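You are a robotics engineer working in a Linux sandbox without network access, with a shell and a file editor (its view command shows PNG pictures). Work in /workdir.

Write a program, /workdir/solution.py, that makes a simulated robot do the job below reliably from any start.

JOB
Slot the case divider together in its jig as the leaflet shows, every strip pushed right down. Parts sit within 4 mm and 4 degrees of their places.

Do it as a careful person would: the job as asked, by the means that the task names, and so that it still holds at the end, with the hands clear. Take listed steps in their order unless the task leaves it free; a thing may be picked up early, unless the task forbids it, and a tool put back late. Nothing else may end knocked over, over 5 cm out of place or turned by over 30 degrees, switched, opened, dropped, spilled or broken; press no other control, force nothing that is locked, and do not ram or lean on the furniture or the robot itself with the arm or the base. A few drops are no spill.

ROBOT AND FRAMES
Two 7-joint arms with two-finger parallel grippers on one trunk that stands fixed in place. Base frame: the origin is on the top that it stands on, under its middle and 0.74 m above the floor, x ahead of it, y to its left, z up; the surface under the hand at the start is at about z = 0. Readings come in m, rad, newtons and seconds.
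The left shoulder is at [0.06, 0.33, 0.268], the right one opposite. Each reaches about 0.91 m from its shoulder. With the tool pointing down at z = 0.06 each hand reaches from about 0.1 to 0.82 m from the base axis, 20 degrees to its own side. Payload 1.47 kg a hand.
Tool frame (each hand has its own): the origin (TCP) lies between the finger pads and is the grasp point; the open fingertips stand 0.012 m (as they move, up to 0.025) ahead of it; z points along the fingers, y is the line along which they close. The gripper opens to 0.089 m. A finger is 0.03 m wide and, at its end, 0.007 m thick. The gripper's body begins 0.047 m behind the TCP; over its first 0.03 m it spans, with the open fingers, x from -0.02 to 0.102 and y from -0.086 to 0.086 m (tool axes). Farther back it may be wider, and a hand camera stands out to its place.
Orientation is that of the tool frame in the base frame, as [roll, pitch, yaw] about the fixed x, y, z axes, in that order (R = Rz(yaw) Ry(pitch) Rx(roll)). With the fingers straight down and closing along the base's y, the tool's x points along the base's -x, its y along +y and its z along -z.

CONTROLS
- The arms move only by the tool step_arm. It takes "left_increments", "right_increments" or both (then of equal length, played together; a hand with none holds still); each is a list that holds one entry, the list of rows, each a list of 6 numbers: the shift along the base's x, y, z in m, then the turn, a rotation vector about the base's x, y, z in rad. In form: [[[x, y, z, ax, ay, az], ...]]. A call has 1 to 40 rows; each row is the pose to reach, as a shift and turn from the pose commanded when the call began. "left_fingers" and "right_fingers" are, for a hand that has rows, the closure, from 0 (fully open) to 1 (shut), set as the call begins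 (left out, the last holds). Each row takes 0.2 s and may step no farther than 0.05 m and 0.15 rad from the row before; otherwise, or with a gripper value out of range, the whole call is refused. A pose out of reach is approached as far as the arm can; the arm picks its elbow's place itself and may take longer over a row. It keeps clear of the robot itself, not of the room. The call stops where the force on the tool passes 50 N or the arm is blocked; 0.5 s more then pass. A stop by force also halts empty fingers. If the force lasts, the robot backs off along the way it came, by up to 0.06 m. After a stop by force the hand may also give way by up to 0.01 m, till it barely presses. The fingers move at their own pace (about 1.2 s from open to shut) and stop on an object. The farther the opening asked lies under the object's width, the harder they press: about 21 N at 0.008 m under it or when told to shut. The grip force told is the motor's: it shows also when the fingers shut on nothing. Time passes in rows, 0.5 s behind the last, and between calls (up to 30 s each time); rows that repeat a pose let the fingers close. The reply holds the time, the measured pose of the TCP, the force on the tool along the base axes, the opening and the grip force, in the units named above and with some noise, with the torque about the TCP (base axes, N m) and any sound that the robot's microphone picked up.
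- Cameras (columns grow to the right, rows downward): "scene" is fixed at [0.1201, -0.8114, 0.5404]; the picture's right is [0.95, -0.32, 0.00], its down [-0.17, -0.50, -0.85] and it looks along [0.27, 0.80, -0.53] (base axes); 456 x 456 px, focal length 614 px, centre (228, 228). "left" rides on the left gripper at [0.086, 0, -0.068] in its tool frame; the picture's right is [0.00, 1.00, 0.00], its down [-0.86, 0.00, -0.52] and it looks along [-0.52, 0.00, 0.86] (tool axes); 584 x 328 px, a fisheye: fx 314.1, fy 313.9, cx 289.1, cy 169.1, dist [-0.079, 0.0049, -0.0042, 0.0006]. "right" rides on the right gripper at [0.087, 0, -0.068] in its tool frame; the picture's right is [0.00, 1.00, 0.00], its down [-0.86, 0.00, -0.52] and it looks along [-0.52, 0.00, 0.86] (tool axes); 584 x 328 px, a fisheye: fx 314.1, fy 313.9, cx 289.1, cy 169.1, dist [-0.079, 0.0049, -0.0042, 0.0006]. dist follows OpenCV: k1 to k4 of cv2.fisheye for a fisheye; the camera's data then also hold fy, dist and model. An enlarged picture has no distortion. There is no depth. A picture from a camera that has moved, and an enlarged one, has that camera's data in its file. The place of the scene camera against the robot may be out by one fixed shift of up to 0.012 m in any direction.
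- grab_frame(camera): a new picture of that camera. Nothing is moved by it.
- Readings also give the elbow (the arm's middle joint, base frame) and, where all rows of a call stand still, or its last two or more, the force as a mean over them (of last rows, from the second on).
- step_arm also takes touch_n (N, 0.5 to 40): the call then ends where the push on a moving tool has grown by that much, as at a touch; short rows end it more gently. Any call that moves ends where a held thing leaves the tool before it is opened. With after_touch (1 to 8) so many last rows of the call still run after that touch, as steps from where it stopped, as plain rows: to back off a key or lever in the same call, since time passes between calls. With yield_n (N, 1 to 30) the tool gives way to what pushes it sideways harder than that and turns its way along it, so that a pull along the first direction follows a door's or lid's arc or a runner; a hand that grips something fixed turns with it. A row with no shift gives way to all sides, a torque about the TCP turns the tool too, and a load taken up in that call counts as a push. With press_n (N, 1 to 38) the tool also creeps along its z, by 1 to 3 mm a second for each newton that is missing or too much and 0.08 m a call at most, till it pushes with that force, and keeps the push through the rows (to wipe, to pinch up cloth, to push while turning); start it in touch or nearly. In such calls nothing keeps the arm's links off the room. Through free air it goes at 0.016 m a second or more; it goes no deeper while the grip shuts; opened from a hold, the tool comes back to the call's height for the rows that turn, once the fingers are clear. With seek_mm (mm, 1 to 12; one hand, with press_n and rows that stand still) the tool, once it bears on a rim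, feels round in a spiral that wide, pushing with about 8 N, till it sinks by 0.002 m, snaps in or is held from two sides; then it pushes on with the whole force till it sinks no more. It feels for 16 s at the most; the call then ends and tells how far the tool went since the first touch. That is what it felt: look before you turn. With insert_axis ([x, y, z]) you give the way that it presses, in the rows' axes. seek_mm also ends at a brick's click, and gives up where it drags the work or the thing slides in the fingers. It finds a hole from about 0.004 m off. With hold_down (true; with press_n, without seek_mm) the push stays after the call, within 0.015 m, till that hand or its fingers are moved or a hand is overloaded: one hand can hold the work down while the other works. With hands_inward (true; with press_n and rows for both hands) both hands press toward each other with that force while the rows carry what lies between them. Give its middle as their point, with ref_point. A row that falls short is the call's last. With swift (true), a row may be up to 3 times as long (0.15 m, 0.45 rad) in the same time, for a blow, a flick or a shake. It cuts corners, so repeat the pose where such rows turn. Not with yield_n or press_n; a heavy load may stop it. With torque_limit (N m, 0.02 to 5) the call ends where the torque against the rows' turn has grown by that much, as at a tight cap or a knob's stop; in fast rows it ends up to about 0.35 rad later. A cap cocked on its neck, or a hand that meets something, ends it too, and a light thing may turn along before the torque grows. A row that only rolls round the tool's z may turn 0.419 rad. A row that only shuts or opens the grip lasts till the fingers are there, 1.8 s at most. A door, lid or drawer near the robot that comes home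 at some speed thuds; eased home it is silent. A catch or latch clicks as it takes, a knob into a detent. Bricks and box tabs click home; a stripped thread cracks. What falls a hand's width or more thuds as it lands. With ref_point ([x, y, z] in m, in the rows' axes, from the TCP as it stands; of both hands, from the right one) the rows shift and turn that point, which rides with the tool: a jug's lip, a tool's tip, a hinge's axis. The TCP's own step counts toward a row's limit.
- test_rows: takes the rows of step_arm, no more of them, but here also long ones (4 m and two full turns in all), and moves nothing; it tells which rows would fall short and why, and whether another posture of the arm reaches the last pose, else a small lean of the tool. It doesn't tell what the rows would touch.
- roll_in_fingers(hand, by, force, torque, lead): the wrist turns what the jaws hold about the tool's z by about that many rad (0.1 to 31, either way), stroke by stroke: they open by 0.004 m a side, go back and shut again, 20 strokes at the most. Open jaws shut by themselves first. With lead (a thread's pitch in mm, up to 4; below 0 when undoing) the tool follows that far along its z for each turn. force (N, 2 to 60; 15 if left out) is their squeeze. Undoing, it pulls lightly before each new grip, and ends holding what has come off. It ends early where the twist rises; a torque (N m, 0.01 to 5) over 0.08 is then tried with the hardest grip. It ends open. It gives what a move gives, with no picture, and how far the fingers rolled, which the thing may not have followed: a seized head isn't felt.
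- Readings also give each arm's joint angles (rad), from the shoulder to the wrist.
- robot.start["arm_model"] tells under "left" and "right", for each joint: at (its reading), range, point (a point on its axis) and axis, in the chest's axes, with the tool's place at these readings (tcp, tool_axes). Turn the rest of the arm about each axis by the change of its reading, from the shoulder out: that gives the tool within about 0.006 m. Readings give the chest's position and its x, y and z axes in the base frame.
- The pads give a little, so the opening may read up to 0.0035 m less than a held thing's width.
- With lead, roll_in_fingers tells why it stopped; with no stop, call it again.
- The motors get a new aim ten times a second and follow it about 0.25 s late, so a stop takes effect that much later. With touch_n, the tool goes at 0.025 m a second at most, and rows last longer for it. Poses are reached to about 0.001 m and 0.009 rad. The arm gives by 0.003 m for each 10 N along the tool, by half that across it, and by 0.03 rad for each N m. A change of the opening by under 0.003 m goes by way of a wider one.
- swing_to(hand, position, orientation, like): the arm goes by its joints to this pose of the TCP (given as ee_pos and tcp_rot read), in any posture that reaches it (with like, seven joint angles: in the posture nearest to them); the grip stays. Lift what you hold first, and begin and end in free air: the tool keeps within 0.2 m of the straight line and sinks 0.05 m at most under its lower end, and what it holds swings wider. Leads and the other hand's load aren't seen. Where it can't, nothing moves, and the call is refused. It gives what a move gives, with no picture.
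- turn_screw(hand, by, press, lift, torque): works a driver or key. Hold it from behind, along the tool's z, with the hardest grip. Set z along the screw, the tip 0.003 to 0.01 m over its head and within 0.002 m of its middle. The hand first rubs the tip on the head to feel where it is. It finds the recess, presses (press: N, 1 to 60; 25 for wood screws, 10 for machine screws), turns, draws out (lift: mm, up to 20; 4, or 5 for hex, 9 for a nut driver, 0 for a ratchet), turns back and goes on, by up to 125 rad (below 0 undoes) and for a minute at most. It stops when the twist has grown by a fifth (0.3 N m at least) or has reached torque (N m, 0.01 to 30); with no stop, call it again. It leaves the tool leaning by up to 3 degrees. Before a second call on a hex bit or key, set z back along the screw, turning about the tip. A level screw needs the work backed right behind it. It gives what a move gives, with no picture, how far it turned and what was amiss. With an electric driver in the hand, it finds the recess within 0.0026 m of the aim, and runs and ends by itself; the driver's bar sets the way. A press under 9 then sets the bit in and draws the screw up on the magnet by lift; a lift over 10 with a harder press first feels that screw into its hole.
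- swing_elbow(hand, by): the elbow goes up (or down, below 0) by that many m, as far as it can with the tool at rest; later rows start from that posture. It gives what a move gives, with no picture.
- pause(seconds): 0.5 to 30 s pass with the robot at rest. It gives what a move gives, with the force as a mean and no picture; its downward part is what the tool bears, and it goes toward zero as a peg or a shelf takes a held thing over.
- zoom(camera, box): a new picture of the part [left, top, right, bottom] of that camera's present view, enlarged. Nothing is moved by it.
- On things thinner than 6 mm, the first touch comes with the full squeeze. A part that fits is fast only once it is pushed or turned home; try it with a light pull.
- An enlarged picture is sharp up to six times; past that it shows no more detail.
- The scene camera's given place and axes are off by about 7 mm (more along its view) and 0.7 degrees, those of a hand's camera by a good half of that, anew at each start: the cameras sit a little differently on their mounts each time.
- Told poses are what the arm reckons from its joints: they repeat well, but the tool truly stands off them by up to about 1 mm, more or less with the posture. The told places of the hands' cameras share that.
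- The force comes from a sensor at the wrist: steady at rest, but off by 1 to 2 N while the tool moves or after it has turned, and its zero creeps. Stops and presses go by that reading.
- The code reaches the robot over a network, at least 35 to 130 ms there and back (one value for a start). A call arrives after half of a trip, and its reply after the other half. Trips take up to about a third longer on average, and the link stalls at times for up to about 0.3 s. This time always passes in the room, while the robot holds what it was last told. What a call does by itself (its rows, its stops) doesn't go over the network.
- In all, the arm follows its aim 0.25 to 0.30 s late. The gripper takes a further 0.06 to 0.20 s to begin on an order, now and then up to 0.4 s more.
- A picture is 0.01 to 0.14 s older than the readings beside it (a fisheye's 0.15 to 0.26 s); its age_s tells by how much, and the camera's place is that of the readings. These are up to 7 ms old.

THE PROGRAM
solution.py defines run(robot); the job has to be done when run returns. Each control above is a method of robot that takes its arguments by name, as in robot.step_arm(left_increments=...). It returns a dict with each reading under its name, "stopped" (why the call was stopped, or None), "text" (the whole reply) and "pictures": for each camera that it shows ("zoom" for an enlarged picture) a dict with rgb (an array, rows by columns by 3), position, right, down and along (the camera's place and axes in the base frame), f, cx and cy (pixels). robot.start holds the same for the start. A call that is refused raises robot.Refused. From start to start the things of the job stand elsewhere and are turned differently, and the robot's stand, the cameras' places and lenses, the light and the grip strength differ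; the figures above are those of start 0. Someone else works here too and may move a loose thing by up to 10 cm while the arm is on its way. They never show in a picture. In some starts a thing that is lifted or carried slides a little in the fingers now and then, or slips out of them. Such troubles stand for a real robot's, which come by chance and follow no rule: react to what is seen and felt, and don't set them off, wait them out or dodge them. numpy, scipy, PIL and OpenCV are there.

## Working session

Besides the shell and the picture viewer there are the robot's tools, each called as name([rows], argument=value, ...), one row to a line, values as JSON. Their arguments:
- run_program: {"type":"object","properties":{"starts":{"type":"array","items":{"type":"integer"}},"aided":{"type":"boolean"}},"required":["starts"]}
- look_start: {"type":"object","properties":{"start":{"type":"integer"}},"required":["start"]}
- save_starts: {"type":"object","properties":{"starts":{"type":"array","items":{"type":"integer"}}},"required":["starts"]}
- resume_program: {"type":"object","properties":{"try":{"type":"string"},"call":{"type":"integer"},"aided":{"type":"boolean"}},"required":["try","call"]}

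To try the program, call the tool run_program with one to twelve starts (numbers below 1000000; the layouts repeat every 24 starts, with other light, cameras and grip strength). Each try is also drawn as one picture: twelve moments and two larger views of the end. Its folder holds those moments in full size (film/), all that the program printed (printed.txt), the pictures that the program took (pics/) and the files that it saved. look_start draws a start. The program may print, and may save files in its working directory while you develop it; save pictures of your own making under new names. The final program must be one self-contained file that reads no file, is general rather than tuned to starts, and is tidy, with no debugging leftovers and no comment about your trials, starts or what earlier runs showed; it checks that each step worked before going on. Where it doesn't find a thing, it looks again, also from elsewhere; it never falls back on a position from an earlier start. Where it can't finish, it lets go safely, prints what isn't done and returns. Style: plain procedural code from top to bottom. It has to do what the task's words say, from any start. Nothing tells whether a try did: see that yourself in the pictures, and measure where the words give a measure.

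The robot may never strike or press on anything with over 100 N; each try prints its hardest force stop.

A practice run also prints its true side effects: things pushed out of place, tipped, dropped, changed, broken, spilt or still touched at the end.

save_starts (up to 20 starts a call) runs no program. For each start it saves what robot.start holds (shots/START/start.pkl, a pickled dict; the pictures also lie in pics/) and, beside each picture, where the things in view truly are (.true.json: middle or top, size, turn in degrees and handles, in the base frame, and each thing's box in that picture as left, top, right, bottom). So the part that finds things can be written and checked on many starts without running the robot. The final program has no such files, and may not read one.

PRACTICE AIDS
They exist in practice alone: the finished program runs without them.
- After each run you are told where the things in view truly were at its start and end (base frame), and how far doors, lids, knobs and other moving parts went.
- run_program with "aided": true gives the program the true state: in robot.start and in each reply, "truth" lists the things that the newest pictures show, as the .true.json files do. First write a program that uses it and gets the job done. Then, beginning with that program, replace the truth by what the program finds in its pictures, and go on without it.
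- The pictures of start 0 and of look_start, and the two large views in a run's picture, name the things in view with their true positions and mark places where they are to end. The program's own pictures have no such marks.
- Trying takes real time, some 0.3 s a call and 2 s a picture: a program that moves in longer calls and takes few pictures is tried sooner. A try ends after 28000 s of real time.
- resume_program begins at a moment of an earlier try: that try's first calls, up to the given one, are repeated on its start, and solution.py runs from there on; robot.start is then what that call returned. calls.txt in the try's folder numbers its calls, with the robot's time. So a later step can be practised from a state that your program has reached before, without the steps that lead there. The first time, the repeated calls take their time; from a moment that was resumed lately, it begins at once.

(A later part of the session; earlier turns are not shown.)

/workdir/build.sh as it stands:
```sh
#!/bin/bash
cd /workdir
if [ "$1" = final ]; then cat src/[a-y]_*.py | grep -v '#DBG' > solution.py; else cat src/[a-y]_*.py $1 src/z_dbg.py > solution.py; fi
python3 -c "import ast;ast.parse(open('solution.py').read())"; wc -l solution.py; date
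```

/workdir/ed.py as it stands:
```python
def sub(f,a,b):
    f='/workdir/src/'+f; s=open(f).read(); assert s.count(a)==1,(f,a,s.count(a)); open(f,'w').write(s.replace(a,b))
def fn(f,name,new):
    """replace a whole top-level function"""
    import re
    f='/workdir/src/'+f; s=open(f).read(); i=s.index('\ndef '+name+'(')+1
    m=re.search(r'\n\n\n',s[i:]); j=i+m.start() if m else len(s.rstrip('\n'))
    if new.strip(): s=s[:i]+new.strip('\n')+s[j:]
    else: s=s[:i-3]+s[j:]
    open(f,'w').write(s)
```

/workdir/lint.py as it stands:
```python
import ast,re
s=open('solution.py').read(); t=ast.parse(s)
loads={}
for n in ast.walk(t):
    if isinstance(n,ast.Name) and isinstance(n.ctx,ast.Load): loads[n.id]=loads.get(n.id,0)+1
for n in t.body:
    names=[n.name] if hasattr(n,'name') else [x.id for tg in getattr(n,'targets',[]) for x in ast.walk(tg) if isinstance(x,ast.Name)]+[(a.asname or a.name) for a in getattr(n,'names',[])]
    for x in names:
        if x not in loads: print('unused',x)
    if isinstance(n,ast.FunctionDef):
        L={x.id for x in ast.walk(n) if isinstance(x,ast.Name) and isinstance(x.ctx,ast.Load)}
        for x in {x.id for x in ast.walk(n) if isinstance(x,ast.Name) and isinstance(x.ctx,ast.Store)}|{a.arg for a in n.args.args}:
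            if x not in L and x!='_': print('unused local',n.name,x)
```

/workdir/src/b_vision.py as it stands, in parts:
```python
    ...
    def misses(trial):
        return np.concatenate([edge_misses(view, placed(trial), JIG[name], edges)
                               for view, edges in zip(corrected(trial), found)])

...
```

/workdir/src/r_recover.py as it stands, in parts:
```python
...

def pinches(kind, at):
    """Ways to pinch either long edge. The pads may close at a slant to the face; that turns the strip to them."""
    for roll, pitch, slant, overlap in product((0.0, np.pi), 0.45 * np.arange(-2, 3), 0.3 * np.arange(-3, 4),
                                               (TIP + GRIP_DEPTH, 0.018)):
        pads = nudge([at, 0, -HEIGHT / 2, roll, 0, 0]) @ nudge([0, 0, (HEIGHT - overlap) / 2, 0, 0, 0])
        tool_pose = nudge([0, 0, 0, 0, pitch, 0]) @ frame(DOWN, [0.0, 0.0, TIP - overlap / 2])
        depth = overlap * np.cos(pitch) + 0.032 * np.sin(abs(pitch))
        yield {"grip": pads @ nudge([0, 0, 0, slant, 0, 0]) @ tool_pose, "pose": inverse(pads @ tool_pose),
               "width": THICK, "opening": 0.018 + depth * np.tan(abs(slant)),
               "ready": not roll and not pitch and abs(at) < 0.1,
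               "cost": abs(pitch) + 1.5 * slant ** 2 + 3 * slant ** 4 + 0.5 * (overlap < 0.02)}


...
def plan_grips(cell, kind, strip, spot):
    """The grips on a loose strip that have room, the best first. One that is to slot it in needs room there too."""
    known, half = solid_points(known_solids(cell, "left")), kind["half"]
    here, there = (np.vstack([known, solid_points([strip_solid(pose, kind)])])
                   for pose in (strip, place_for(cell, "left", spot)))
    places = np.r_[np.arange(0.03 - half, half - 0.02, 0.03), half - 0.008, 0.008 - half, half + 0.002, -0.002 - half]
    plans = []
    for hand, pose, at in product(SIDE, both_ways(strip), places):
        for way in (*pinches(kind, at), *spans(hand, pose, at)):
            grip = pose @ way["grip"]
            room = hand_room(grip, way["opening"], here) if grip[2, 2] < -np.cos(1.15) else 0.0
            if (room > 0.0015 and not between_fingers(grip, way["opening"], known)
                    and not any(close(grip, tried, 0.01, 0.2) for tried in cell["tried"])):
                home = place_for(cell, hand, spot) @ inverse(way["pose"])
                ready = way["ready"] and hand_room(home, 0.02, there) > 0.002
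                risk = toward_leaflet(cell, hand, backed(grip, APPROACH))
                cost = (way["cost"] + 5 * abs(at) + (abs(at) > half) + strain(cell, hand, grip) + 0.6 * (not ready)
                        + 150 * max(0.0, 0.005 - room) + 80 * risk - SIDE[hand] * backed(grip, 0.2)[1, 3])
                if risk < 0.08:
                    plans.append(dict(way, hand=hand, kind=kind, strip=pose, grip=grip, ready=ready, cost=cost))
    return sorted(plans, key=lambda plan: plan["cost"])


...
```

```bash
cd /workdir && ./build.sh final && python3 lint.py; awk 'length>120' solution.py; grep -n "DBG\|truth\|open(\|pickle\|print(" solution.py; cp solution.py old/final_v2.py; sed -n 268,790p solution.py
```

```text
1314 solution.py
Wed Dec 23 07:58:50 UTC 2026
unused local pinches kind
unused run
1308:        print("Done: all strips are slotted in and pressed down.")
1310:        print(f"Not done, with {len(cell['placed'])} of {len(STEPS)} strips put in: {trouble}")
    """The tool pose whose camera looks at the target from that far, tilted by that much from straight down."""
    mount = cell["mount"][hand]
    rotation = yawed(yaw) @ turn([0.0, tilt - np.arcsin(-mount[0, 2]), 0.0]) @ DOWN
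    return frame(rotation, np.asarray(target) - rotation @ (distance * mount[:3, 2] + mount[:3, 3]))


# ---------------------------------------------------------------- pictures and edges

def project(view, points):
    return pixels(view, carry(inverse(view["eye"]), points))


def colours(view, spots):
    if "smooth" not in view:
        view["smooth"] = cv2.GaussianBlur(view["rgb"].astype(np.float32), (0, 0), 0.7)
    spots = np.clip(spots, -9, 9000).astype(np.float32)
    return np.maximum(cv2.remap(view["smooth"], spots, None, cv2.INTER_CUBIC, borderMode=cv2.BORDER_REPLICATE), 0)


def in_picture(view, spots, margin=3):
    return ((spots > margin) & (spots < np.array(view["rgb"].shape[1::-1]) - 1 - margin)).all(-1)


def warmth(rgb):
    return (rgb[..., 0] - rgb[..., 2]) / (rgb[..., 0] + rgb[..., 2] + 20)


def plane(xs, ys, z):
    x, y = np.meshgrid(xs, ys)
    return np.stack([x, y, np.full_like(x, z)], -1)


def box(a, b):
    return np.minimum(a, b), np.maximum(a, b)


def tip_reach(opening):
    """How far the fingertips stand ahead of the TCP."""
    return np.interp(opening, [0.0, 0.02, 0.05, 0.07, 0.08, FULL_GAP], [TIP, 0.0255, 0.023, 0.0191, 0.0159, 0.0126])


def gripper_boxes(opening):
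    """Fingers, body and lastly the camera, each drawn out backward so that it covers the way in as well."""
    half, tip = opening / 2, tip_reach(opening)
    fingers = [box([-0.016, side * half, -0.3], [0.016, side * (half + thick), tip - behind])
               for side in (1, -1) for thick, behind in ((0.007, 0.0), (0.015, 0.011), (0.05, 0.055))]
    body = [box([-0.037, -0.054, -0.3], [0.037, 0.054, -0.047]), box([-0.058, -0.05, -0.3], [0.05, 0.05, -0.083])]
    return np.array(fingers + body + [box([0.0, -0.025, -0.3], [0.115, 0.025, -0.06])])


def hidden(view, points, solids):
    """Which points lie behind the hands or behind the given solids, each a pose with boxes."""
    covered = np.zeros(len(points), bool)
    for pose, boxes in solids + [(pose, gripper_boxes(opening)[:-1]) for pose, opening in view["hands"]]:
        start = carry(inverse(pose), points)[:, None]
        ray = carry(inverse(pose), view["eye"][:3, 3]) - start + 1e-12
        first, second = (boxes[:, 0] + 1e-4 - start) / ray, (boxes[:, 1] - 1e-4 - start) / ray
        enter, leave = np.minimum(first, second).max(2), np.maximum(first, second).min(2)
        covered |= ((enter < leave) & (leave > 0) & (enter < 1)).any(1)
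    return covered


def clearance(points, solids):
    """How far each point lies outside the nearest of the solids; below zero inside one."""
    least = np.full(np.shape(points)[:-1], 1.0)
    for pose, boxes in solids:
        local = carry(inverse(pose), points)[..., None, :]
        least = np.minimum(least, np.maximum(boxes[:, 0] - local, local - boxes[:, 1]).max(-1).min(-1))
    return least


def wire(segments, spacing):
    """Points along straight edges, and the edges' directions there."""
    points, tangents = [], []
    for a, b in np.array(segments, float):
        length = np.linalg.norm(b - a)
        count = max(2, int(round(length / spacing)))
        points.append(a + np.outer((np.arange(count) + 0.7) / (count + 0.4), b - a))
        tangents.append(np.tile((b - a) / length, (count, 1)))
    return np.vstack(points), np.vstack(tangents)


def find_edges(view, pose, model, solids, reach, by_warmth=False):
    """Searches the picture across the model's visible edges, up to reach metres to each side."""
    points, tangents = model
    world = carry(pose, points)
    spots = project(view, world)
    along = project(view, carry(pose, points + 1e-3 * tangents)) - spots
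    length = np.linalg.norm(along, axis=1) + 1e-9
    scale = view["f"] / np.maximum(carry(inverse(view["eye"]), world)[:, 2], 0.01)
    index = np.flatnonzero(in_picture(view, spots, 6) & (length > 3e-4 * scale) & ~hidden(view, world, solids))
    normals = (along[:, ::-1] * [-1, 1] / length[:, None])[index]
    if not len(index):
        return index, spots[index], normals, scale[index]
    half = int(np.ceil(2 * max(2.0, reach * np.median(scale[index])))) + 1
    offsets = np.arange(-half, half + 1) / 2
    profile = colours(view, spots[index, None] + offsets[None, :, None] * normals[:, None])
    if by_warmth:
        slope = 300 * (warmth(profile[:, :-2]) - warmth(profile[:, 2:]))
    else:
        slope = np.linalg.norm(profile[:, 2:] - profile[:, :-2], axis=2)
    best = slope.argmax(1)
    good = (best > 0) & (best < slope.shape[1] - 1) & (slope.max(1) > 8)
    before, peak, after = (slope[good, best[good] + k] for k in (-1, 0, 1))
    shift = offsets[1:-1][best[good]] + 0.25 * (before - after) / (before - 2 * peak + after - 1e-9)
    index, normals = index[good], normals[good]
    return index, spots[index] + shift[:, None] * normals, normals, scale[index]


def edge_misses(view, pose, model, found):
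    """By how many metres the model's edges miss those found in the picture."""
    index, spots, normals, scale = found
    return ((project(view, carry(pose, model[0][index])) - spots) * normals).sum(1) / scale


def solve(misses, start, spread, tolerance):
    """A robust Gauss-Newton step for values that are expected around zero, with the given spread."""
    values, spread = np.array(start, float), np.asarray(spread, float)
    here = misses(values)
    slopes = np.stack([(misses(values + 1e-6 * unit) - here) / 1e-6 for unit in np.eye(len(values))], 1)
    change = np.zeros(len(values))
    for _ in range(12):
        weights = 1 / (tolerance ** 2 + (here + slopes @ change) ** 2)
        normal = slopes.T @ (slopes * weights[:, None]) + np.diag(spread ** -2)
        change = np.linalg.solve(normal, -slopes.T @ (weights * here) - values / spread ** 2)
    return values + change


# ---------------------------------------------------------------- the jig

def jig_model():
    corners = [[x * BOARD_X, y * BOARD_Y, BOARD_Z] for x, y in ((1, 1), (-1, 1), (-1, -1), (1, -1))]
    rim = list(zip(corners, corners[1:] + corners[:1]))
    rails, boxes = [], [box([-BOARD_X, -BOARD_Y, 0.0], corners[0])]
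    for side in (1, -1):
        inner, outer, wall = side * RAIL_IN, side * RAIL_OUT, side * WALL_OUT
        rails.append(([-RAIL_X, wall, WALL_Z], [RAIL_X, wall, WALL_Z]))
        boxes.append(box([-RAIL_X, outer, BOARD_Z], [RAIL_X, wall, WALL_Z]))
        for half, z in ((GROOVE, GROOVE_Z), (GROOVE_MOUTH, RAIL_Z)):
            cuts = [-RAIL_X] + [k * PITCH + s * half for k in (-1, 0, 1) for s in (-1, 1)] + [RAIL_X]
            rails += [([x, inner, z], [x, outer, z]) for x in (cuts if z == RAIL_Z else cuts[1:-1])]
            for a, b in zip(cuts[::2], cuts[1::2]):
                boxes.append(box([a, inner, BOARD_Z], [b, outer, z]))
                if z == RAIL_Z:
                    rails.append(([a, inner, z], [b, inner, z]))
    return {"rim": wire(rim, 0.007), "all": wire(rim + rails, 0.006), "boxes": np.array(boxes),
            "corners": np.array(corners)}


JIG = jig_model()


def spot_jig(view):
    """The rough pose of a warm board with two pale rails, or None."""
    size = 0.004
    xs, ys = np.arange(-0.33, 0.33, size), np.arange(-0.37, 0.37, size)
    x, y = np.abs(np.meshgrid(np.arange(-37, 38) * size, np.arange(-45, 46) * size))
    rails = (x < RAIL_X) & (y > RAIL_IN) & (y < WALL_OUT)
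    board = (x < BOARD_X) & (y < BOARD_Y) & ~((x < RAIL_X) & (y > RAIL_IN))
    eye = view["eye"]
    middle = eye[:3, 3] - eye[:3, 2] * eye[2, 3] / eye[2, 2]
    best, pose = 0.55, None
    for yaw in np.radians(np.arange(-45, 46, 3)):
        base = frame(yawed(yaw), middle)
        low, high = (colours(view, project(view, carry(base, plane(xs, ys, z)))) for z in (BOARD_Z, RAIL_Z))
        score = (cv2.matchTemplate(warmth(low), board.astype(np.float32), cv2.TM_CCOEFF_NORMED)
                 + cv2.matchTemplate(high.min(2), rails.astype(np.float32), cv2.TM_CCOEFF_NORMED)) / 2
        row, column = np.unravel_index(score.argmax(), score.shape)
        if score[row, column] > best:
            best, pose = score[row, column], base @ frame(np.eye(3), [xs[column + 37], ys[row + 45], 0.0])
    return pose


def fit_jig(views, rough):
    """Fits the jig's pose and the camera's error on its mount. Also gives the share of edges that agree."""
    def placed(trial):
        return rough @ nudge([trial[0], trial[1], 0, 0, 0, trial[2]])

    def corrected(trial):
        return [dict(view, eye=view["eye"] @ nudge(trial[3:])) for view in views]

    def misses(trial):
        return np.concatenate([edge_misses(view, placed(trial), JIG[name], edges)
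                               for view, edges in zip(corrected(trial), found)])

    values = np.zeros(9)
    for name, reach in (("rim", 0.018), ("rim", 0.008), ("rim", 0.003), ("all", 0.0015), ("all", 0.0012)):
        solids = [(placed(values), JIG["boxes"])]
        found = [find_edges(view, placed(values), JIG[name], solids, reach, name == "rim")
                 for view in corrected(values)]
        values = solve(misses, values, [1, 1, 1] + [0.003] * 6, reach / 4)
    agreeing = (np.abs(misses(values)) < 0.0006).sum() / (len(views) * len(JIG["all"][0]))
    return placed(values), nudge(values[3:]), agreeing


def measure_jig(cell, hand):
    """Finds the jig with one hand's camera and calibrates that camera on it."""
    side = SIDE[hand]
    for x, y, distance in ((0.36, 0.0, 0.42), (0.3, -0.12, 0.46), (0.42, 0.12, 0.46), (0.44, -0.1, 0.48)):
        target = np.array([x, y, BOARD_Z])
        travel(cell, {hand: viewpoint(cell, hand, target, distance, 0.0, 0.25)}, rest=1)
        views = [look(cell, hand, ring(target, 0.22))]
        rough = spot_jig(views[0])
        if rough is None:
            continue
        for offset, yaw, distance in ((-0.1, 0.0, 0.31), (0.0, -np.pi / 2, 0.34), (0.12, 0.0, 0.31)):
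            target = carry(rough, [0.0, side * offset, 0.02])
            travel(cell, {hand: viewpoint(cell, hand, target, distance, heading(rough) + side * yaw, 0.5)}, rest=1)
            views.append(look(cell, hand, carry(rough, JIG["corners"])))
        pose, correction, agreeing = fit_jig(views, rough)
        if agreeing > 0.35:
            cell["jig"][hand], cell["mount"][hand] = pose, cell["mount"][hand] @ correction
            return
    raise Unfinished("the jig was not found")


# ---------------------------------------------------------------- strips seen by their top edge

def flute_strength(grey, along, across):
    """How strongly the zigzag of a corrugated edge runs along the rows, for cells of the given size."""
    level = np.log(grey + 15)
    apart = max(1, int(round(0.0007 / across)))
    slope = np.roll(level, apart, 0) - np.roll(level, -apart, 0)
    s = np.arange(-int(2 * FLUTE / along), int(2 * FLUTE / along) + 1) * along
    window = np.cos(np.pi * s / (4 * FLUTE)) ** 2
    parts = [cv2.filter2D(slope, -1, (window * wave(2 * np.pi * s / FLUTE) / window.sum())[None])
             for wave in (np.cos, np.sin)]
    return np.hypot(*parts)


def flute_band(view, pose, xs, reach):
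    """Offsets to the sides of a strip's top edge, and how strongly a fluted edge shows there."""
    ys = np.arange(-reach - 0.004, reach + 0.0041, 0.0002)
    spots = project(view, carry(pose, plane(xs, ys, 0.0)))
    strength = flute_strength(colours(view, spots).mean(2), xs[1] - xs[0], 0.0002) * in_picture(view, spots)
    return ys[20:-20], cv2.GaussianBlur(cv2.blur(strength, (1, 19)), (0, 0), 3)[20:-20]


def trace_line(view, pose, first, last, reach):
    """Moves a strip's pose sideways onto its fluted top edge. Also gives the share of that stretch that shows."""
    xs = np.arange(first, last, 0.0004)
    ys, strength = flute_band(view, pose, xs, reach)
    side, weight = ys[strength.argmax(0)], strength.max(0)
    good = weight > max(0.025, 0.4 * np.percentile(weight, 80))
    if good.sum() < 40:
        return pose, 0.0
    x, y = xs[good], side[good]
    half = len(x) // 2
    slope = np.median((y[-half:] - y[:half]) / (x[-half:] - x[:half]))
    line = np.array([slope, np.median(y - slope * x)])
    for limit in (0.0015, 0.0008):
        near = np.abs(y - np.polyval(line, x)) < limit
        if near.sum() < 30:
            return pose, 0.0
        line = np.polyfit(x[near], y[near], 1)
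    return pose @ nudge([0, line[1], 0, 0, 0, np.arctan(line[0])]), near.sum() / len(xs)


def fit_standing(view, pose, kind):
    """Refines the pose of an upright strip that is in view as a whole."""
    half = kind["half"]
    pose, _ = trace_line(view, pose, -half, half, 0.008)
    xs = np.arange(-half - 0.13, half + 0.13, 0.0004)
    strength = flute_band(view, pose, xs, 0.0006)[1].max(0)
    shown = np.minimum(strength, 0.7 * np.median(strength[np.abs(xs) < half]))
    score = uniform_filter1d(shown, int(2 * half / 0.0004) | 1, mode="constant")
    return trace_line(view, pose @ nudge([xs[score.argmax()], 0, 0, 0, 0, 0]), -half, half, 0.003)


def spot_standing(view, middle, kind):
    """The poses of the upright strips around a place."""
    size = 0.0007
    steps = np.arange(-430, 431) * size
    spots = project(view, plane(middle[0] + steps, middle[1] + steps, TOP_Z))
    grey = colours(view, spots).mean(2)
    peaks = []
    for yaw in np.radians(np.arange(-90, 90, 2)):
        warp = cv2.getRotationMatrix2D((430, 430), np.degrees(yaw), 1.0)
        strength = flute_strength(cv2.warpAffine(grey, warp, grey.shape, borderMode=cv2.BORDER_REPLICATE), size, size)
        strength = cv2.dilate(np.sqrt(np.minimum(strength[:, ::4], 0.25)), np.ones((5, 1)))
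        score = cv2.blur(strength, (int(2 * kind["half"] / size / 4) | 1, 3), borderType=cv2.BORDER_CONSTANT) ** 2
        for _ in range(6):
            row, column = np.unravel_index(score.argmax(), score.shape)
            place = yawed(yaw) @ [steps[4 * column], steps[row], TOP_Z] + [middle[0], middle[1], 0.0]
            peaks.append((score[row, column], frame(yawed(yaw), place)))
            score[max(0, row - 15):row + 15] = 0
    found = []
    for score, pose in sorted(peaks, key=lambda peak: -peak[0])[:40]:
        if score > 0.03 and all(abs(carry(inverse(other), pose[:3, 3])[1]) > 0.012 for other in found):
            pose, share = fit_standing(view, pose, kind)
            if share > 0.5 and all(abs(carry(inverse(other), pose[:3, 3])[1]) > 0.006 for other in found):
                found.append(pose)
    return found


# ---------------------------------------------------------------- strips seen by their face

def outline(kind):
    """The corners of a strip's face, in order, as x and z."""
    half, notched = kind["half"], []
    for x in kind["slots"]:
        notched += [(x - SLOT_MOUTH, 0), (x - SLOT, SLOT_LEAD), (x - SLOT, SLOT_DEPTH),
                    (x + SLOT, SLOT_DEPTH), (x + SLOT, SLOT_LEAD), (x + SLOT_MOUTH, 0)]
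    x, depth = np.array([(-half, 0)] + notched + [(half, 0), (half, HEIGHT), (-half, HEIGHT)]).T
    return np.c_[x, -depth if kind is LONG else depth - HEIGHT]


def face_wire(kind, spacing):
    corners = np.insert(outline(kind), 1, 0.0, axis=1)[::1 if kind is LONG else -1]
    return wire(list(zip(corners, np.roll(corners, -1, 0))), spacing)


def silhouette(view, pose, model):
    """A strip's outline, with each point moved to the face that bounds the strip in this view."""
    points, tangents = model
    sight = carry(inverse(pose), view["eye"][:3, 3]) - points
    outward = np.cross(tangents, [0.0, 1.0, 0.0])
    return points - np.outer(np.sign(sight[:, 1] * (sight * outward).sum(1)), [0.0, THICK / 2, 0.0]), tangents


def edge_maps(rgb, blur):
    """For twelve directions, how clearly a sharp edge runs that way at each cell. Soft shading does not count."""
    level = np.log(rgb + 15)
    x, y = np.meshgrid(np.arange(-7, 8), np.arange(-7, 8))
    maps = []
    for angle in np.arange(12) * np.pi / 12:
        cos, sin = float(np.cos(angle)), float(np.sin(angle))
        streak = np.exp(-((x * cos + y * sin) / 4.5) ** 2 - ((y * cos - x * sin) / 0.8) ** 2)
        smooth = cv2.filter2D(level, -1, streak / streak.sum())
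        gx, gy = cv2.Sobel(smooth, -1, 1, 0) / 8, cv2.Sobel(smooth, -1, 0, 1) / 8
        across, along = gy * cos - gx * sin, gx * cos + gy * sin
        sharp = np.maximum((across * (across - 1.2 * cv2.GaussianBlur(across, (0, 0), 3))).sum(2), 0)
        clear = sharp / (sharp + 5 * (along ** 2).sum(2) + 0.03 ** 2)
        maps.append(cv2.GaussianBlur(clear, (0, 0), blur))
    return np.array(maps)


def spot_face(views, pose, kind, reach, angles):
    """Searches a strip's plane for its outline, up to reach from the given pose. Gives the best pose at each angle."""
    size = 0.0015
    count, pad = int(reach / size), int((kind["half"] + 0.01) / size) + 1
    steps = np.arange(-count - pad, count + pad + 1) * size
    middle = pose @ nudge([0, 0, -HEIGHT / 2, 0, 0, 0])
    maps, guesses = 0, []
    for view in views:
        spots = project(view, carry(middle, plane(steps, steps, 0.0)[..., [0, 2, 1]]))
        maps = maps + edge_maps(colours(view, spots), 1.0) * in_picture(view, spots) / len(views)
    points, tangents = face_wire(kind, 0.006)
    for angle in angles:
        turned = nudge([0, 0, 0, 0, angle, 0]) @ nudge([0, 0, HEIGHT / 2, 0, 0, 0])
        cells = np.rint(carry(turned, points) / size).astype(int) + pad
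        along = tangents @ turned[:3, :3].T
        ways = np.rint(np.arctan2(along[:, 2], along[:, 0]) * 12 / np.pi).astype(int) % 12
        score = sum(maps[way, z:z + 2 * count + 1, x:x + 2 * count + 1] for way, (x, _, z) in zip(ways, cells))
        row, column = np.unravel_index(score.argmax(), score.shape)
        shift = nudge([(column - count) * size, 0, (row - count) * size, 0, 0, 0])
        guesses.append((score[row, column] / len(points), middle @ shift @ turned))
    return guesses


def leading(guesses, count, possible=lambda pose: True):
    """The possible poses with the best scores, leaving out those that repeat a better one."""
    poses = []
    for _, pose in sorted(guesses, key=lambda guess: -guess[0]):
        if not any(close(way, other, 0.005, 0.06) for way in both_ways(pose) for other in poses) and possible(pose):
            poses.append(pose)
        if len(poses) == count:
            break
    return poses


def fit_face(views, pose, kind, spread, solids=()):
    """Refines a strip's pose from its outline. Also gives the share of the outline that agrees."""
    def misses(trial):
        return np.concatenate([edge_misses(view, pose @ nudge(trial), model, edges)
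                               for view, model, edges in zip(views, models, found)])

    models = [silhouette(view, pose, face_wire(kind, 0.003)) for view in views]
    values = np.zeros(6)
    for reach in (0.004, 0.003, 0.002, 0.002):
        found = [find_edges(view, pose @ nudge(values), model, list(solids), reach)
                 for view, model in zip(views, models)]
        values = solve(misses, values, spread, reach / 3)
    return pose @ nudge(values), (np.abs(misses(values)) < 0.0012).sum() / (len(views) * len(models[0][0]))


# ---------------------------------------------------------------- a strip that lies anyhow

def support(view, points, tangents):
    """How clearly the picture shows an edge running that way at each point, and how much each point counts."""
    if "edges" not in view:
        view["edges"] = edge_maps(view["rgb"].astype(np.float32), 1.2)
    spots = project(view, points)
    along = project(view, points + 1e-3 * tangents) - spots
    ways = np.rint(np.arctan2(along[..., 1], along[..., 0]) * 12 / np.pi).astype(int) % 12
    inside = in_picture(view, spots)
    cells = np.rint(spots * inside[..., None]).astype(int)
    return view["edges"][ways, cells[..., 1], cells[..., 0]] * inside, np.minimum(np.linalg.norm(along, axis=-1), 3)


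def mean_support(views, points, tangents):
    values, weights = np.array([support(view, points, tangents) for view in views]).swapaxes(0, 1)
    return (values * weights).sum((0, -1)) / weights.sum((0, -1))


def sight_fans(view):
    """For each straight line in an enlarged picture, the directions from the camera to its two ends."""
    level = np.uint8(255 * np.sqrt(view["rgb"] / 255))
    lines = [cv2.createLineSegmentDetector(0, scale, 0.7, 1.2).detect(np.ascontiguousarray(level[..., channel]))[0]
             for channel, scale in ((0, 0.6), (0, 0.28), (2, 0.35))]
    ends = np.vstack([np.zeros((0, 2, 2))] + [found.reshape(-1, 2, 2) for found in lines if found is not None])
    ends = ends[np.linalg.norm(ends[:, 1] - ends[:, 0], axis=1) > 28]
    flat = (ends - [view["cx"] - 0.5, view["cy"] - 0.5]) / view["f"]
    return np.insert(flat, 2, 1.0, axis=2) @ view["eye"][:3, :3].T


def unit(vectors):
    return vectors / (np.linalg.norm(vectors, axis=-1, keepdims=True) + 1e-12)


def space_lines(views, middle, solids):
    """Straight edges in space that the views agree on and that belong to nothing known, as middles and directions."""
    fans, pieces = [sight_fans(view) for view in views], [np.zeros((0, 2, 3))]
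    for first, second in combinations(range(len(views)), 2):
        eye, other_eye = views[first]["eye"][:3, 3], views[second]["eye"][:3, 3]
        own, normals = (unit(np.cross(fans[k][:, 0], fans[k][:, 1])) for k in (first, second))
        i, j = np.nonzero(np.abs(own @ normals.T) < 0.985)
        depths = (normals[j] @ (other_eye - eye))[:, None] / np.einsum("nek,nk->ne", fans[first][i], normals[j])
        ends = eye + fans[first][i] * depths[..., None]
        seen, edges = unit(ends - other_eye), unit(fans[second][j])
        way = edges[:, 1] - edges[:, 0]
        shares = np.einsum("nek,nk->ne", seen - edges[:, :1], way) / (way ** 2).sum(1)[:, None]
        overlap = np.ptp(np.clip(shares, 0, 1), axis=1) > 0.4 * np.minimum(np.ptp(shares, axis=1), 1)
        near = (np.linalg.norm(ends - middle, axis=2) < 0.3) & (ends[..., 2] > -0.004) & (ends[..., 2] < 0.25)
        pieces.append(ends[overlap & near.all(1)])
    ends = np.vstack(pieces)
    if not len(ends):
        return []
    points = ends[:, :1] + np.linspace(0, 1, 12)[:, None] * (ends[:, 1:] - ends[:, :1])
    ways, lengths = unit(ends[:, 1] - ends[:, 0]), np.linalg.norm(ends[:, 1] - ends[:, 0], axis=1)
    scores = mean_support(views, points, ways[:, None]) * np.minimum(lengths / 0.1, 1) ** 0.2
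    scores *= (clearance(points[:, ::3], solids) > 0.002).mean(1) > 0.2
    lines = []
    while len(lines) < 120 and scores.max(initial=0) > 0.2:
        point, way = ends[scores.argmax()].mean(0), ways[scores.argmax()]
        lines.append((point, way))
        scores[np.linalg.norm(np.cross(ends - point, way), axis=2).max(1) < 0.004] = 0
    return lines


def poses_on_line(views, point, way, kind):
    """The best poses of a strip that has one long edge on the given line, with their scores."""
    across = unit(np.cross(way, [0.001, 0.0, 1.0]))
    sides = np.array([turn(way * angle) @ across for angle in np.radians(np.arange(0, 360, 1.2))])
    far = point + HEIGHT * sides[:, None] + np.linspace(-0.08, 0.08, 17)[:, None] * way
    rolls = mean_support(views, far, way) * (far[:, 8, 2] > -0.003)
    (points, tangents), poses = face_wire(kind, 0.014), []
    shifts = np.arange(0.02 - kind["half"], kind["half"] - 0.02, 0.002)
    for _ in range(3):
        side = sides[rolls.argmax()]
        rolls[sides @ side > 0.99] = 0
        for up, top in ((-side, point), (side, point + HEIGHT * side)):
            pose = frame(np.c_[way, np.cross(up, way), up], top)
            scores = mean_support(views, carry(pose, points) + shifts[:, None, None] * way, tangents @ pose[:3, :3].T)
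            poses.append((scores.max(), shifted(pose, shifts[scores.argmax()] * way)))
    return poses


def face_points(kind, spacing):
    xs = np.linspace(-kind["half"], kind["half"], int(2 * kind["half"] / spacing) + 1)
    return plane(xs, np.linspace(-HEIGHT, 0, int(HEIGHT / spacing) + 1), 0.0)[..., [0, 2, 1]].reshape(-1, 3)


def likeness(views, pose, kind, solids):
    """How clearly a strip's long edges, ends and slots all show, less the clutter on its face, where not hidden."""
    xs = np.arange(0.015 - kind["half"], kind["half"], 0.03)
    face = carry(pose, plane(xs, np.linspace(0.012 - HEIGHT, -0.012, 15), 0.0)[..., [0, 2, 1]].reshape(-1, 3))
    model = face_wire(kind, 0.004)
    edges, ends = np.abs(model[1][:, 0]) > 0.9, np.isclose(np.abs(model[0][:, 0]), kind["half"])
    parts, total, weight = np.array([edges, ends, ~edges & ~ends]), 0.0, 0.0
    for view in views:
        points, tangents = silhouette(view, pose, model)
        values, weights = support(view, carry(pose, points), tangents @ pose[:3, :3].T)
        shown = ~hidden(view, carry(pose, points), solids)
        weights *= 0.2 + abs(unit(view["eye"][:3, 3] - pose[:3, 3]) @ pose[:3, 1])
        level = np.log(colours(view, project(view, face[None]))[0] + 15)[~hidden(view, face, solids)]
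        clutter = np.minimum(np.abs(level - np.median(level, 0)).max(1), 0.4).mean() if len(level) else 0.0
        total += parts @ ((values - clutter) * weights * shown)
        weight += parts @ (weights * (0.25 + 0.75 * shown))
    return np.cbrt(np.maximum(total / weight, 0).prod())


def spot_loose(views, middle, kind, solids):
    """The pose of a strip that is none of the known things, from several views, and its score."""
    def possible(pose):
        points = carry(pose, face_points(kind, 0.016))
        sunk = clearance(points, solids) < 0.0045 * abs(pose[2, 2]) - 0.001
        return points[:, 2].min() > -0.005 and sunk.mean() < 0.4

    guesses = [guess for line in space_lines(views, middle, solids) for guess in poses_on_line(views, *line, kind)]
    poses, best = leading(guesses, 24, possible), (0.0, None)
    for floor in (0.0, BOARD_Z):
        flat = frame(turn([np.pi / 2, 0, 0]), [middle[0], middle[1] - HEIGHT / 2, floor + THICK / 2])
        poses += leading(spot_face(views, flat, kind, 0.16, np.arange(0, 2 * np.pi, 0.02)), 5, possible)
    for pose in poses:
        pose, _ = fit_face(views, pose, kind, [0.01] * 3 + [0.1] * 3, solids)
        score = likeness(views, pose, kind, solids) * possible(pose)
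        if score > best[0]:
            best = (score, pose)
    return best


# ---------------------------------------------------------------- what is known to stand on the table

def strip_solid(pose, kind):
    return pose, np.array([box([-kind["half"], -THICK / 2, -HEIGHT], [kind["half"], THICK / 2, 0.0])])


def stand_solid(strip, kind, place):
    """The stand in which an upright strip has the given place, counted from the jig's side."""
    length, width = kind["stand"], kind["count"] * STAND_PITCH / 2
    aside = SIDE[kind["hand"]] * np.sign(strip[1, 1]) * (width - (place + 0.5) * STAND_PITCH)
    bars = [box([side * (length - STAND_BAR[0]), -width, 0.0], [side * (length - STAND_BAR[1]), width, STAND_Z])
```

```bash
cd /workdir && cat > e.py <<'E'
from ed import *
sub('r_recover.py','def pinches(kind, at):','def pinches(at):')
sub('r_recover.py','*pinches(kind, at)','*pinches(at)')
sub('b_vision.py','(misses(values + 1e-6 * unit) - here) / 1e-6 for unit in','(misses(values + 1e-6 * axis) - here) / 1e-6 for axis in')
E
python3 e.py && ./build.sh final && python3 lint.py; awk 'length>120' solution.py; cp solution.py old/final_v2.py; md5sum solution.py
```

```text
1314 solution.py
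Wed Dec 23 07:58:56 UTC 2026
unused run
a0ce730f137e72bf939ab53a1829895d  solution.py
```

run_program(starts=[144,145,146,147,148,149,150,151,152,153,154,155])

```text
start 144: the program ran to its end; ended at 537 s after 273 calls; force stops 0; side effects: none; picture: runs/044_start144/film.png
truly, at the start (base frame, m): long divider strip middle [0.422, 0.282, 0.052], turned 8.0 degrees; long divider strip middle [0.428, 0.238, 0.052], turned 8.0 degrees; long divider strip middle [0.434, 0.193, 0.052], turned 8.0 degrees; short divider strip middle [0.355, -0.266, 0.052], turned 2.0 degrees; short divider strip middle [0.357, -0.311, 0.052], turned 2.0 degrees; short divider strip middle [0.358, -0.356, 0.052], turned 2.0 degrees; short divider strip middle [0.36, -0.401, 0.052], turned 2.0 degrees; long strip stand middle [0.428, 0.238, 0.018], turned -82.0 degrees; short strip stand middle [0.357, -0.333, 0.018], turned -88.0 degrees; leaflet middle [0.66, -0.066, 0.133], turned -93.0 degrees
truly, at the end (base frame, m): long divider strip middle [0.3, -0.049, 0.052], turned -90.0 degrees; long divider strip middle [0.359, -0.049, 0.052], turned -90.0 degrees; long divider strip middle [0.42, -0.049, 0.052], turned -90.0 degrees; short divider strip middle [0.36, 0.041, 0.052], turned 0.0 degrees; short divider strip middle [0.36, -0.019, 0.052], turned 0.0 degrees; short divider strip middle [0.36, -0.079, 0.052], turned 0.0 degrees; short divider strip middle [0.359, -0.139, 0.052], turned 0.0 degrees; short strip stand middle [0.357, -0.33, 0.018], turned -87.0 degrees; long strip stand middle [0.427, 0.24, 0.018], turned -82.0 degrees
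Done: all strips are slotted in and pressed down.

start 145: the program ran to its end; ended at 665 s after 325 calls; force stops 0; side effects: none; picture: runs/044_start145/film.png
truly, at the start (base frame, m): long divider strip middle [0.433, 0.306, 0.052], turned -8.0 degrees; long divider strip middle [0.426, 0.262, 0.052], turned -8.0 degrees; long divider strip middle [0.42, 0.217, 0.052], turned -8.0 degrees; short divider strip middle [0.444, -0.315, 0.052], turned 0.0 degrees; short divider strip middle [0.444, -0.36, 0.052], turned 0.0 degrees; short divider strip middle [0.443, -0.405, 0.052], turned 0.0 degrees; short divider strip middle [0.443, -0.45, 0.052], turned 0.0 degrees; long strip stand middle [0.426, 0.262, 0.018], turned -98.0 degrees; short strip stand middle [0.443, -0.383, 0.018], turned -90.0 degrees; leaflet middle [0.701, -0.03, 0.133], turned -86.0 degrees
truly, at the end (base frame, m): long divider strip middle [0.299, -0.049, 0.052], turned -90.0 degrees; long divider strip middle [0.36, -0.05, 0.052], turned -90.0 degrees; long divider strip middle [0.42, -0.05, 0.052], turned -90.0 degrees; short divider strip middle [0.36, 0.04, 0.052], turned 0.0 degrees; short divider strip middle [0.36, -0.02, 0.052], turned 0.0 degrees; short divider strip middle [0.36, -0.08, 0.052], turned 0.0 degrees; short divider strip middle [0.359, -0.14, 0.052], turned 0.0 degrees; short strip stand middle [0.443, -0.381, 0.018], turned -91.0 degrees; long strip stand middle [0.426, 0.262, 0.018], turned -98.0 degrees
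Done: all strips are slotted in and pressed down.

start 146: the program ran to its end; ended at 516 s after 269 calls; force stops 0; side effects: none; picture: runs/044_start146/film.png
truly, at the start (base frame, m): long divider strip middle [0.331, 0.294, 0.052], turned 0.0 degrees; long divider strip middle [0.33, 0.249, 0.052], turned 0.0 degrees; long divider strip middle [0.33, 0.204, 0.052], turned 0.0 degrees; short divider strip middle [0.422, -0.31, 0.052], turned -4.0 degrees; short divider strip middle [0.419, -0.355, 0.052], turned -4.0 degrees; short divider strip middle [0.417, -0.4, 0.052], turned -4.0 degrees; short divider strip middle [0.414, -0.445, 0.052], turned -4.0 degrees; long strip stand middle [0.33, 0.249, 0.018], turned -90.0 degrees; leaflet middle [0.636, 0.003, 0.133], turned -86.0 degrees; short strip stand middle [0.418, -0.377, 0.018], turned -94.0 degrees
truly, at the end (base frame, m): long divider strip middle [0.25, -0.049, 0.052], turned -90.0 degrees; long divider strip middle [0.31, -0.049, 0.052], turned -90.0 degrees; long divider strip middle [0.37, -0.049, 0.052], turned -90.0 degrees; short divider strip middle [0.311, 0.04, 0.052], turned 0.0 degrees; short divider strip middle [0.311, -0.02, 0.052], turned 0.0 degrees; short divider strip middle [0.311, -0.08, 0.052], turned 0.0 degrees; short divider strip middle [0.311, -0.14, 0.052], turned 0.0 degrees; short strip stand middle [0.418, -0.376, 0.018], turned -94.0 degrees; long strip stand middle [0.33, 0.251, 0.018], turned -91.0 degrees
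Done: all strips are slotted in and pressed down.

start 147: the program ran to its end; ended at 447 s after 232 calls; force stops 0; side effects: none; picture: runs/044_start147/film.png
truly, at the start (base frame, m): long divider strip middle [0.293, 0.304, 0.052], turned 9.0 degrees; long divider strip middle [0.3, 0.259, 0.052], turned 9.0 degrees; long divider strip middle [0.307, 0.215, 0.052], turned 9.0 degrees; short divider strip middle [0.367, -0.318, 0.052], turned -2.0 degrees; short divider strip middle [0.365, -0.363, 0.052], turned -2.0 degrees; short divider strip middle [0.364, -0.408, 0.052], turned -2.0 degrees; short divider strip middle [0.362, -0.453, 0.052], turned -2.0 degrees; short strip stand middle [0.364, -0.385, 0.018], turned -92.0 degrees; leaflet middle [0.671, -0.141, 0.133], turned -94.0 degrees; long strip stand middle [0.3, 0.259, 0.018], turned -81.0 degrees
truly, at the end (base frame, m): long divider strip middle [0.3, -0.05, 0.052], turned -90.0 degrees; long divider strip middle [0.36, -0.049, 0.052], turned -90.0 degrees; long divider strip middle [0.42, -0.049, 0.052], turned -90.0 degrees; short divider strip middle [0.36, 0.04, 0.052], turned 0.0 degrees; short divider strip middle [0.36, -0.02, 0.052], turned 0.0 degrees; short divider strip middle [0.361, -0.08, 0.052], turned 0.0 degrees; short divider strip middle [0.361, -0.14, 0.052], turned 0.0 degrees; short strip stand middle [0.365, -0.383, 0.018], turned -91.0 degrees; long strip stand middle [0.3, 0.26, 0.018], turned -81.0 degrees
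Done: all strips are slotted in and pressed down.

start 148: the program ran to its end; ended at 486 s after 247 calls; force stops 0; side effects: none; picture: runs/044_start148/film.png
truly, at the start (base frame, m): long divider strip middle [0.409, 0.289, 0.052], turned 1.0 degrees; long divider strip middle [0.41, 0.244, 0.052], turned 1.0 degrees; long divider strip middle [0.411, 0.199, 0.052], turned 1.0 degrees; short divider strip middle [0.401, -0.274, 0.052], turned 11.0 degrees; short divider strip middle [0.409, -0.318, 0.052], turned 11.0 degrees; short divider strip middle [0.418, -0.362, 0.052], turned 11.0 degrees; short divider strip middle [0.427, -0.406, 0.052], turned 11.0 degrees; leaflet middle [0.679, -0.04, 0.133], turned -88.0 degrees; long strip stand middle [0.41, 0.244, 0.018], turned -89.0 degrees; short strip stand middle [0.414, -0.34, 0.018], turned -79.0 degrees
truly, at the end (base frame, m): long divider strip middle [0.3, -0.049, 0.052], turned -90.0 degrees; long divider strip middle [0.36, -0.049, 0.052], turned -90.0 degrees; long divider strip middle [0.42, -0.05, 0.052], turned -90.0 degrees; short divider strip middle [0.36, 0.04, 0.052], turned 0.0 degrees; short divider strip middle [0.36, -0.02, 0.052], turned 0.0 degrees; short divider strip middle [0.36, -0.08, 0.052], turned 0.0 degrees; short divider strip middle [0.36, -0.14, 0.052], turned 0.0 degrees; short strip stand middle [0.413, -0.336, 0.018], turned -78.0 degrees; long strip stand middle [0.41, 0.245, 0.018], turned -89.0 degrees
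Done: all strips are slotted in and pressed down.

start 149: the program ran to its end; ended at 590 s after 298 calls; force stops 0; side effects: none; picture: runs/044_start149/film.png
truly, at the start (base frame, m): long divider strip middle [0.309, 0.304, 0.052], turned -3.0 degrees; long divider strip middle [0.307, 0.259, 0.052], turned -3.0 degrees; long divider strip middle [0.304, 0.214, 0.052], turned -3.0 degrees; short divider strip middle [0.409, -0.336, 0.052], turned -35.0 degrees; short divider strip middle [0.384, -0.373, 0.052], turned -35.0 degrees; short divider strip middle [0.358, -0.41, 0.052], turned -35.0 degrees; short divider strip middle [0.333, -0.447, 0.052], turned -35.0 degrees; short strip stand middle [0.371, -0.392, 0.018], turned -125.0 degrees; long strip stand middle [0.307, 0.259, 0.018], turned -93.0 degrees; leaflet middle [0.67, -0.054, 0.133], turned -98.0 degrees
truly, at the end (base frame, m): long divider strip middle [0.3, -0.05, 0.052], turned -90.0 degrees; long divider strip middle [0.36, -0.049, 0.052], turned -90.0 degrees; long divider strip middle [0.42, -0.049, 0.052], turned -90.0 degrees; short divider strip middle [0.36, 0.041, 0.052], turned 0.0 degrees; short divider strip middle [0.36, -0.019, 0.052], turned 0.0 degrees; short divider strip middle [0.36, -0.08, 0.052], turned 0.0 degrees; short divider strip middle [0.36, -0.14, 0.052], turned 0.0 degrees; short strip stand middle [0.371, -0.391, 0.018], turned -125.0 degrees; long strip stand middle [0.307, 0.259, 0.018], turned -93.0 degrees
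Done: all strips are slotted in and pressed down.

start 150: the program ran to its end; ended at 583 s after 286 calls; force stops 0; side effects: none; picture: runs/044_start150/film.png
truly, at the start (base frame, m): long divider strip middle [0.422, 0.294, 0.052], turned -19.0 degrees; long divider strip middle [0.407, 0.252, 0.052], turned -19.0 degrees; long divider strip middle [0.392, 0.209, 0.052], turned -19.0 degrees; short divider strip middle [0.281, -0.321, 0.052], turned 11.0 degrees; short divider strip middle [0.29, -0.365, 0.052], turned 11.0 degrees; short divider strip middle [0.298, -0.41, 0.052], turned 11.0 degrees; short divider strip middle [0.307, -0.454, 0.052], turned 11.0 degrees; short strip stand middle [0.294, -0.387, 0.018], turned -79.0 degrees; long strip stand middle [0.407, 0.252, 0.018], turned -109.0 degrees; leaflet middle [0.646, -0.14, 0.133], turned -98.0 degrees
truly, at the end (base frame, m): long divider strip middle [0.3, -0.049, 0.052], turned -90.0 degrees; long divider strip middle [0.36, -0.049, 0.052], turned -90.0 degrees; long divider strip middle [0.42, -0.049, 0.052], turned -90.0 degrees; short divider strip middle [0.36, 0.04, 0.052], turned 0.0 degrees; short divider strip middle [0.36, -0.02, 0.052], turned 0.0 degrees; short divider strip middle [0.36, -0.08, 0.052], turned 0.0 degrees; short divider strip middle [0.36, -0.14, 0.052], turned 0.0 degrees; short strip stand middle [0.293, -0.384, 0.018], turned -79.0 degrees; long strip stand middle [0.408, 0.253, 0.018], turned -109.0 degrees
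Done: all strips are slotted in and pressed down.

start 151: the program ran to its end; ended at 438 s after 234 calls; force stops 0; side effects: none; picture: runs/044_start151/film.png
truly, at the start (base frame, m): long divider strip middle [0.334, 0.307, 0.052], turned 16.0 degrees; long divider strip middle [0.347, 0.264, 0.052], turned 16.0 degrees; long divider strip middle [0.359, 0.221, 0.052], turned 16.0 degrees; short divider strip middle [0.343, -0.324, 0.052], turned -27.0 degrees; short divider strip middle [0.322, -0.364, 0.052], turned -27.0 degrees; short divider strip middle [0.302, -0.404, 0.052], turned -27.0 degrees; short divider strip middle [0.281, -0.444, 0.052], turned -27.0 degrees; leaflet middle [0.584, -0.105, 0.133], turned -95.0 degrees; long strip stand middle [0.347, 0.264, 0.018], turned -74.0 degrees; short strip stand middle [0.312, -0.384, 0.018], turned -117.0 degrees
truly, at the end (base frame, m): long divider strip middle [0.199, -0.049, 0.052], turned -90.0 degrees; long divider strip middle [0.26, -0.049, 0.052], turned -90.0 degrees; long divider strip middle [0.319, -0.049, 0.052], turned -90.0 degrees; short divider strip middle [0.26, 0.041, 0.052], turned 0.0 degrees; short divider strip middle [0.26, -0.02, 0.052], turned 0.0 degrees; short divider strip middle [0.26, -0.08, 0.052], turned 0.0 degrees; short divider strip middle [0.259, -0.14, 0.052], turned 0.0 degrees; short strip stand middle [0.312, -0.384, 0.018], turned -117.0 degrees; long strip stand middle [0.346, 0.265, 0.018], turned -74.0 degrees
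Done: all strips are slotted in and pressed down.

start 152: the program ran to its end; ended at 449 s after 236 calls; force stops 0; side effects: none; picture: runs/044_start152/film.png
truly, at the start (base frame, m): long divider strip middle [0.485, 0.297, 0.052], turned -8.0 degrees; long divider strip middle [0.478, 0.253, 0.052], turned -8.0 degrees; long divider strip middle [0.472, 0.208, 0.052], turned -8.0 degrees; short divider strip middle [0.365, -0.303, 0.052], turned -18.0 degrees; short divider strip middle [0.351, -0.346, 0.052], turned -18.0 degrees; short divider strip middle [0.337, -0.388, 0.052], turned -18.0 degrees; short divider strip middle [0.322, -0.431, 0.052], turned -18.0 degrees; short strip stand middle [0.344, -0.367, 0.018], turned -108.0 degrees; leaflet middle [0.634, -0.078, 0.133], turned -84.0 degrees; long strip stand middle [0.478, 0.253, 0.018], turned -98.0 degrees
truly, at the end (base frame, m): long divider strip middle [0.3, -0.05, 0.052], turned -90.0 degrees; long divider strip middle [0.36, -0.05, 0.052], turned -90.0 degrees; long divider strip middle [0.42, -0.05, 0.052], turned -90.0 degrees; short divider strip middle [0.36, 0.04, 0.052], turned 0.0 degrees; short divider strip middle [0.36, -0.02, 0.052], turned 0.0 degrees; short divider strip middle [0.359, -0.08, 0.052], turned 0.0 degrees; short divider strip middle [0.359, -0.14, 0.052], turned 0.0 degrees; short strip stand middle [0.344, -0.366, 0.018], turned -108.0 degrees; long strip stand middle [0.478, 0.253, 0.018], turned -98.0 degrees
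Done: all strips are slotted in and pressed down.

start 153: the program ran to its end; ended at 450 s after 241 calls; force stops 0; side effects: none; picture: runs/044_start153/film.png
truly, at the start (base frame, m): long divider strip middle [0.346, 0.285, 0.052], turned -25.0 degrees; long divider strip middle [0.327, 0.244, 0.052], turned -25.0 degrees; long divider strip middle [0.308, 0.203, 0.052], turned -25.0 degrees; short divider strip middle [0.384, -0.276, 0.052], turned -6.0 degrees; short divider strip middle [0.379, -0.321, 0.052], turned -6.0 degrees; short divider strip middle [0.375, -0.366, 0.052], turned -6.0 degrees; short divider strip middle [0.37, -0.411, 0.052], turned -6.0 degrees; long strip stand middle [0.327, 0.244, 0.018], turned -115.0 degrees; short strip stand middle [0.377, -0.343, 0.018], turned -96.0 degrees; leaflet middle [0.634, -0.048, 0.133], turned -92.0 degrees
truly, at the end (base frame, m): long divider strip middle [0.3, -0.049, 0.052], turned -90.0 degrees; long divider strip middle [0.36, -0.049, 0.052], turned -90.0 degrees; long divider strip middle [0.42, -0.049, 0.052], turned -90.0 degrees; short divider strip middle [0.36, 0.04, 0.052], turned 0.0 degrees; short divider strip middle [0.36, -0.02, 0.052], turned 0.0 degrees; short divider strip middle [0.36, -0.08, 0.052], turned 0.0 degrees; short divider strip middle [0.36, -0.14, 0.052], turned 0.0 degrees; short strip stand middle [0.377, -0.341, 0.018], turned -96.0 degrees; long strip stand middle [0.328, 0.245, 0.018], turned -114.0 degrees
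Done: all strips are slotted in and pressed down.

start 154: the program ran to its end; ended at 439 s after 231 calls; force stops 0; side effects: none; picture: runs/044_start154/film.png
truly, at the start (base frame, m): long divider strip middle [0.376, 0.314, 0.052], turned 18.0 degrees; long divider strip middle [0.39, 0.271, 0.052], turned 18.0 degrees; long divider strip middle [0.404, 0.228, 0.052], turned 18.0 degrees; short divider strip middle [0.355, -0.328, 0.052], turned 6.0 degrees; short divider strip middle [0.36, -0.373, 0.052], turned 6.0 degrees; short divider strip middle [0.364, -0.418, 0.052], turned 6.0 degrees; short divider strip middle [0.369, -0.462, 0.052], turned 6.0 degrees; short strip stand middle [0.362, -0.395, 0.018], turned -84.0 degrees; leaflet middle [0.621, -0.168, 0.133], turned -85.0 degrees; long strip stand middle [0.39, 0.271, 0.018], turned -72.0 degrees
truly, at the end (base frame, m): long divider strip middle [0.3, -0.049, 0.052], turned -90.0 degrees; long divider strip middle [0.36, -0.049, 0.052], turned -90.0 degrees; long divider strip middle [0.42, -0.05, 0.052], turned -90.0 degrees; short divider strip middle [0.36, 0.04, 0.052], turned 0.0 degrees; short divider strip middle [0.36, -0.02, 0.052], turned 0.0 degrees; short divider strip middle [0.36, -0.08, 0.052], turned 0.0 degrees; short divider strip middle [0.36, -0.14, 0.052], turned 0.0 degrees; short strip stand middle [0.362, -0.394, 0.018], turned -84.0 degrees; long strip stand middle [0.389, 0.273, 0.018], turned -72.0 degrees; leaflet middle [0.621, -0.168, 0.133], turned -85.0 degrees
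Done: all strips are slotted in and pressed down.

start 155: the program ran to its end; ended at 454 s after 243 calls; force stops 0; side effects: none; picture: runs/044_start155/film.png
truly, at the start (base frame, m): long divider strip middle [0.314, 0.264, 0.052], turned -4.0 degrees; long divider strip middle [0.311, 0.219, 0.052], turned -4.0 degrees; long divider strip middle [0.309, 0.174, 0.052], turned -4.0 degrees; short divider strip middle [0.294, -0.317, 0.052], turned 6.0 degrees; short divider strip middle [0.299, -0.361, 0.052], turned 6.0 degrees; short divider strip middle [0.303, -0.406, 0.052], turned 6.0 degrees; short divider strip middle [0.308, -0.451, 0.052], turned 6.0 degrees; long strip stand middle [0.311, 0.219, 0.018], turned -94.0 degrees; short strip stand middle [0.301, -0.384, 0.018], turned -84.0 degrees; leaflet middle [0.657, -0.179, 0.133], turned -81.0 degrees
truly, at the end (base frame, m): long divider strip middle [0.3, -0.05, 0.052], turned -90.0 degrees; long divider strip middle [0.36, -0.05, 0.052], turned -90.0 degrees; long divider strip middle [0.42, -0.051, 0.052], turned -90.0 degrees; short divider strip middle [0.36, 0.04, 0.052], turned 0.0 degrees; short divider strip middle [0.36, -0.02, 0.052], turned 0.0 degrees; short divider strip middle [0.361, -0.08, 0.052], turned 0.0 degrees; short divider strip middle [0.361, -0.141, 0.052], turned 0.0 degrees; short strip stand middle [0.301, -0.382, 0.018], turned -85.0 degrees; long strip stand middle [0.311, 0.221, 0.018], turned -94.0 degrees
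Done: all strips are slotted in and pressed down.
```

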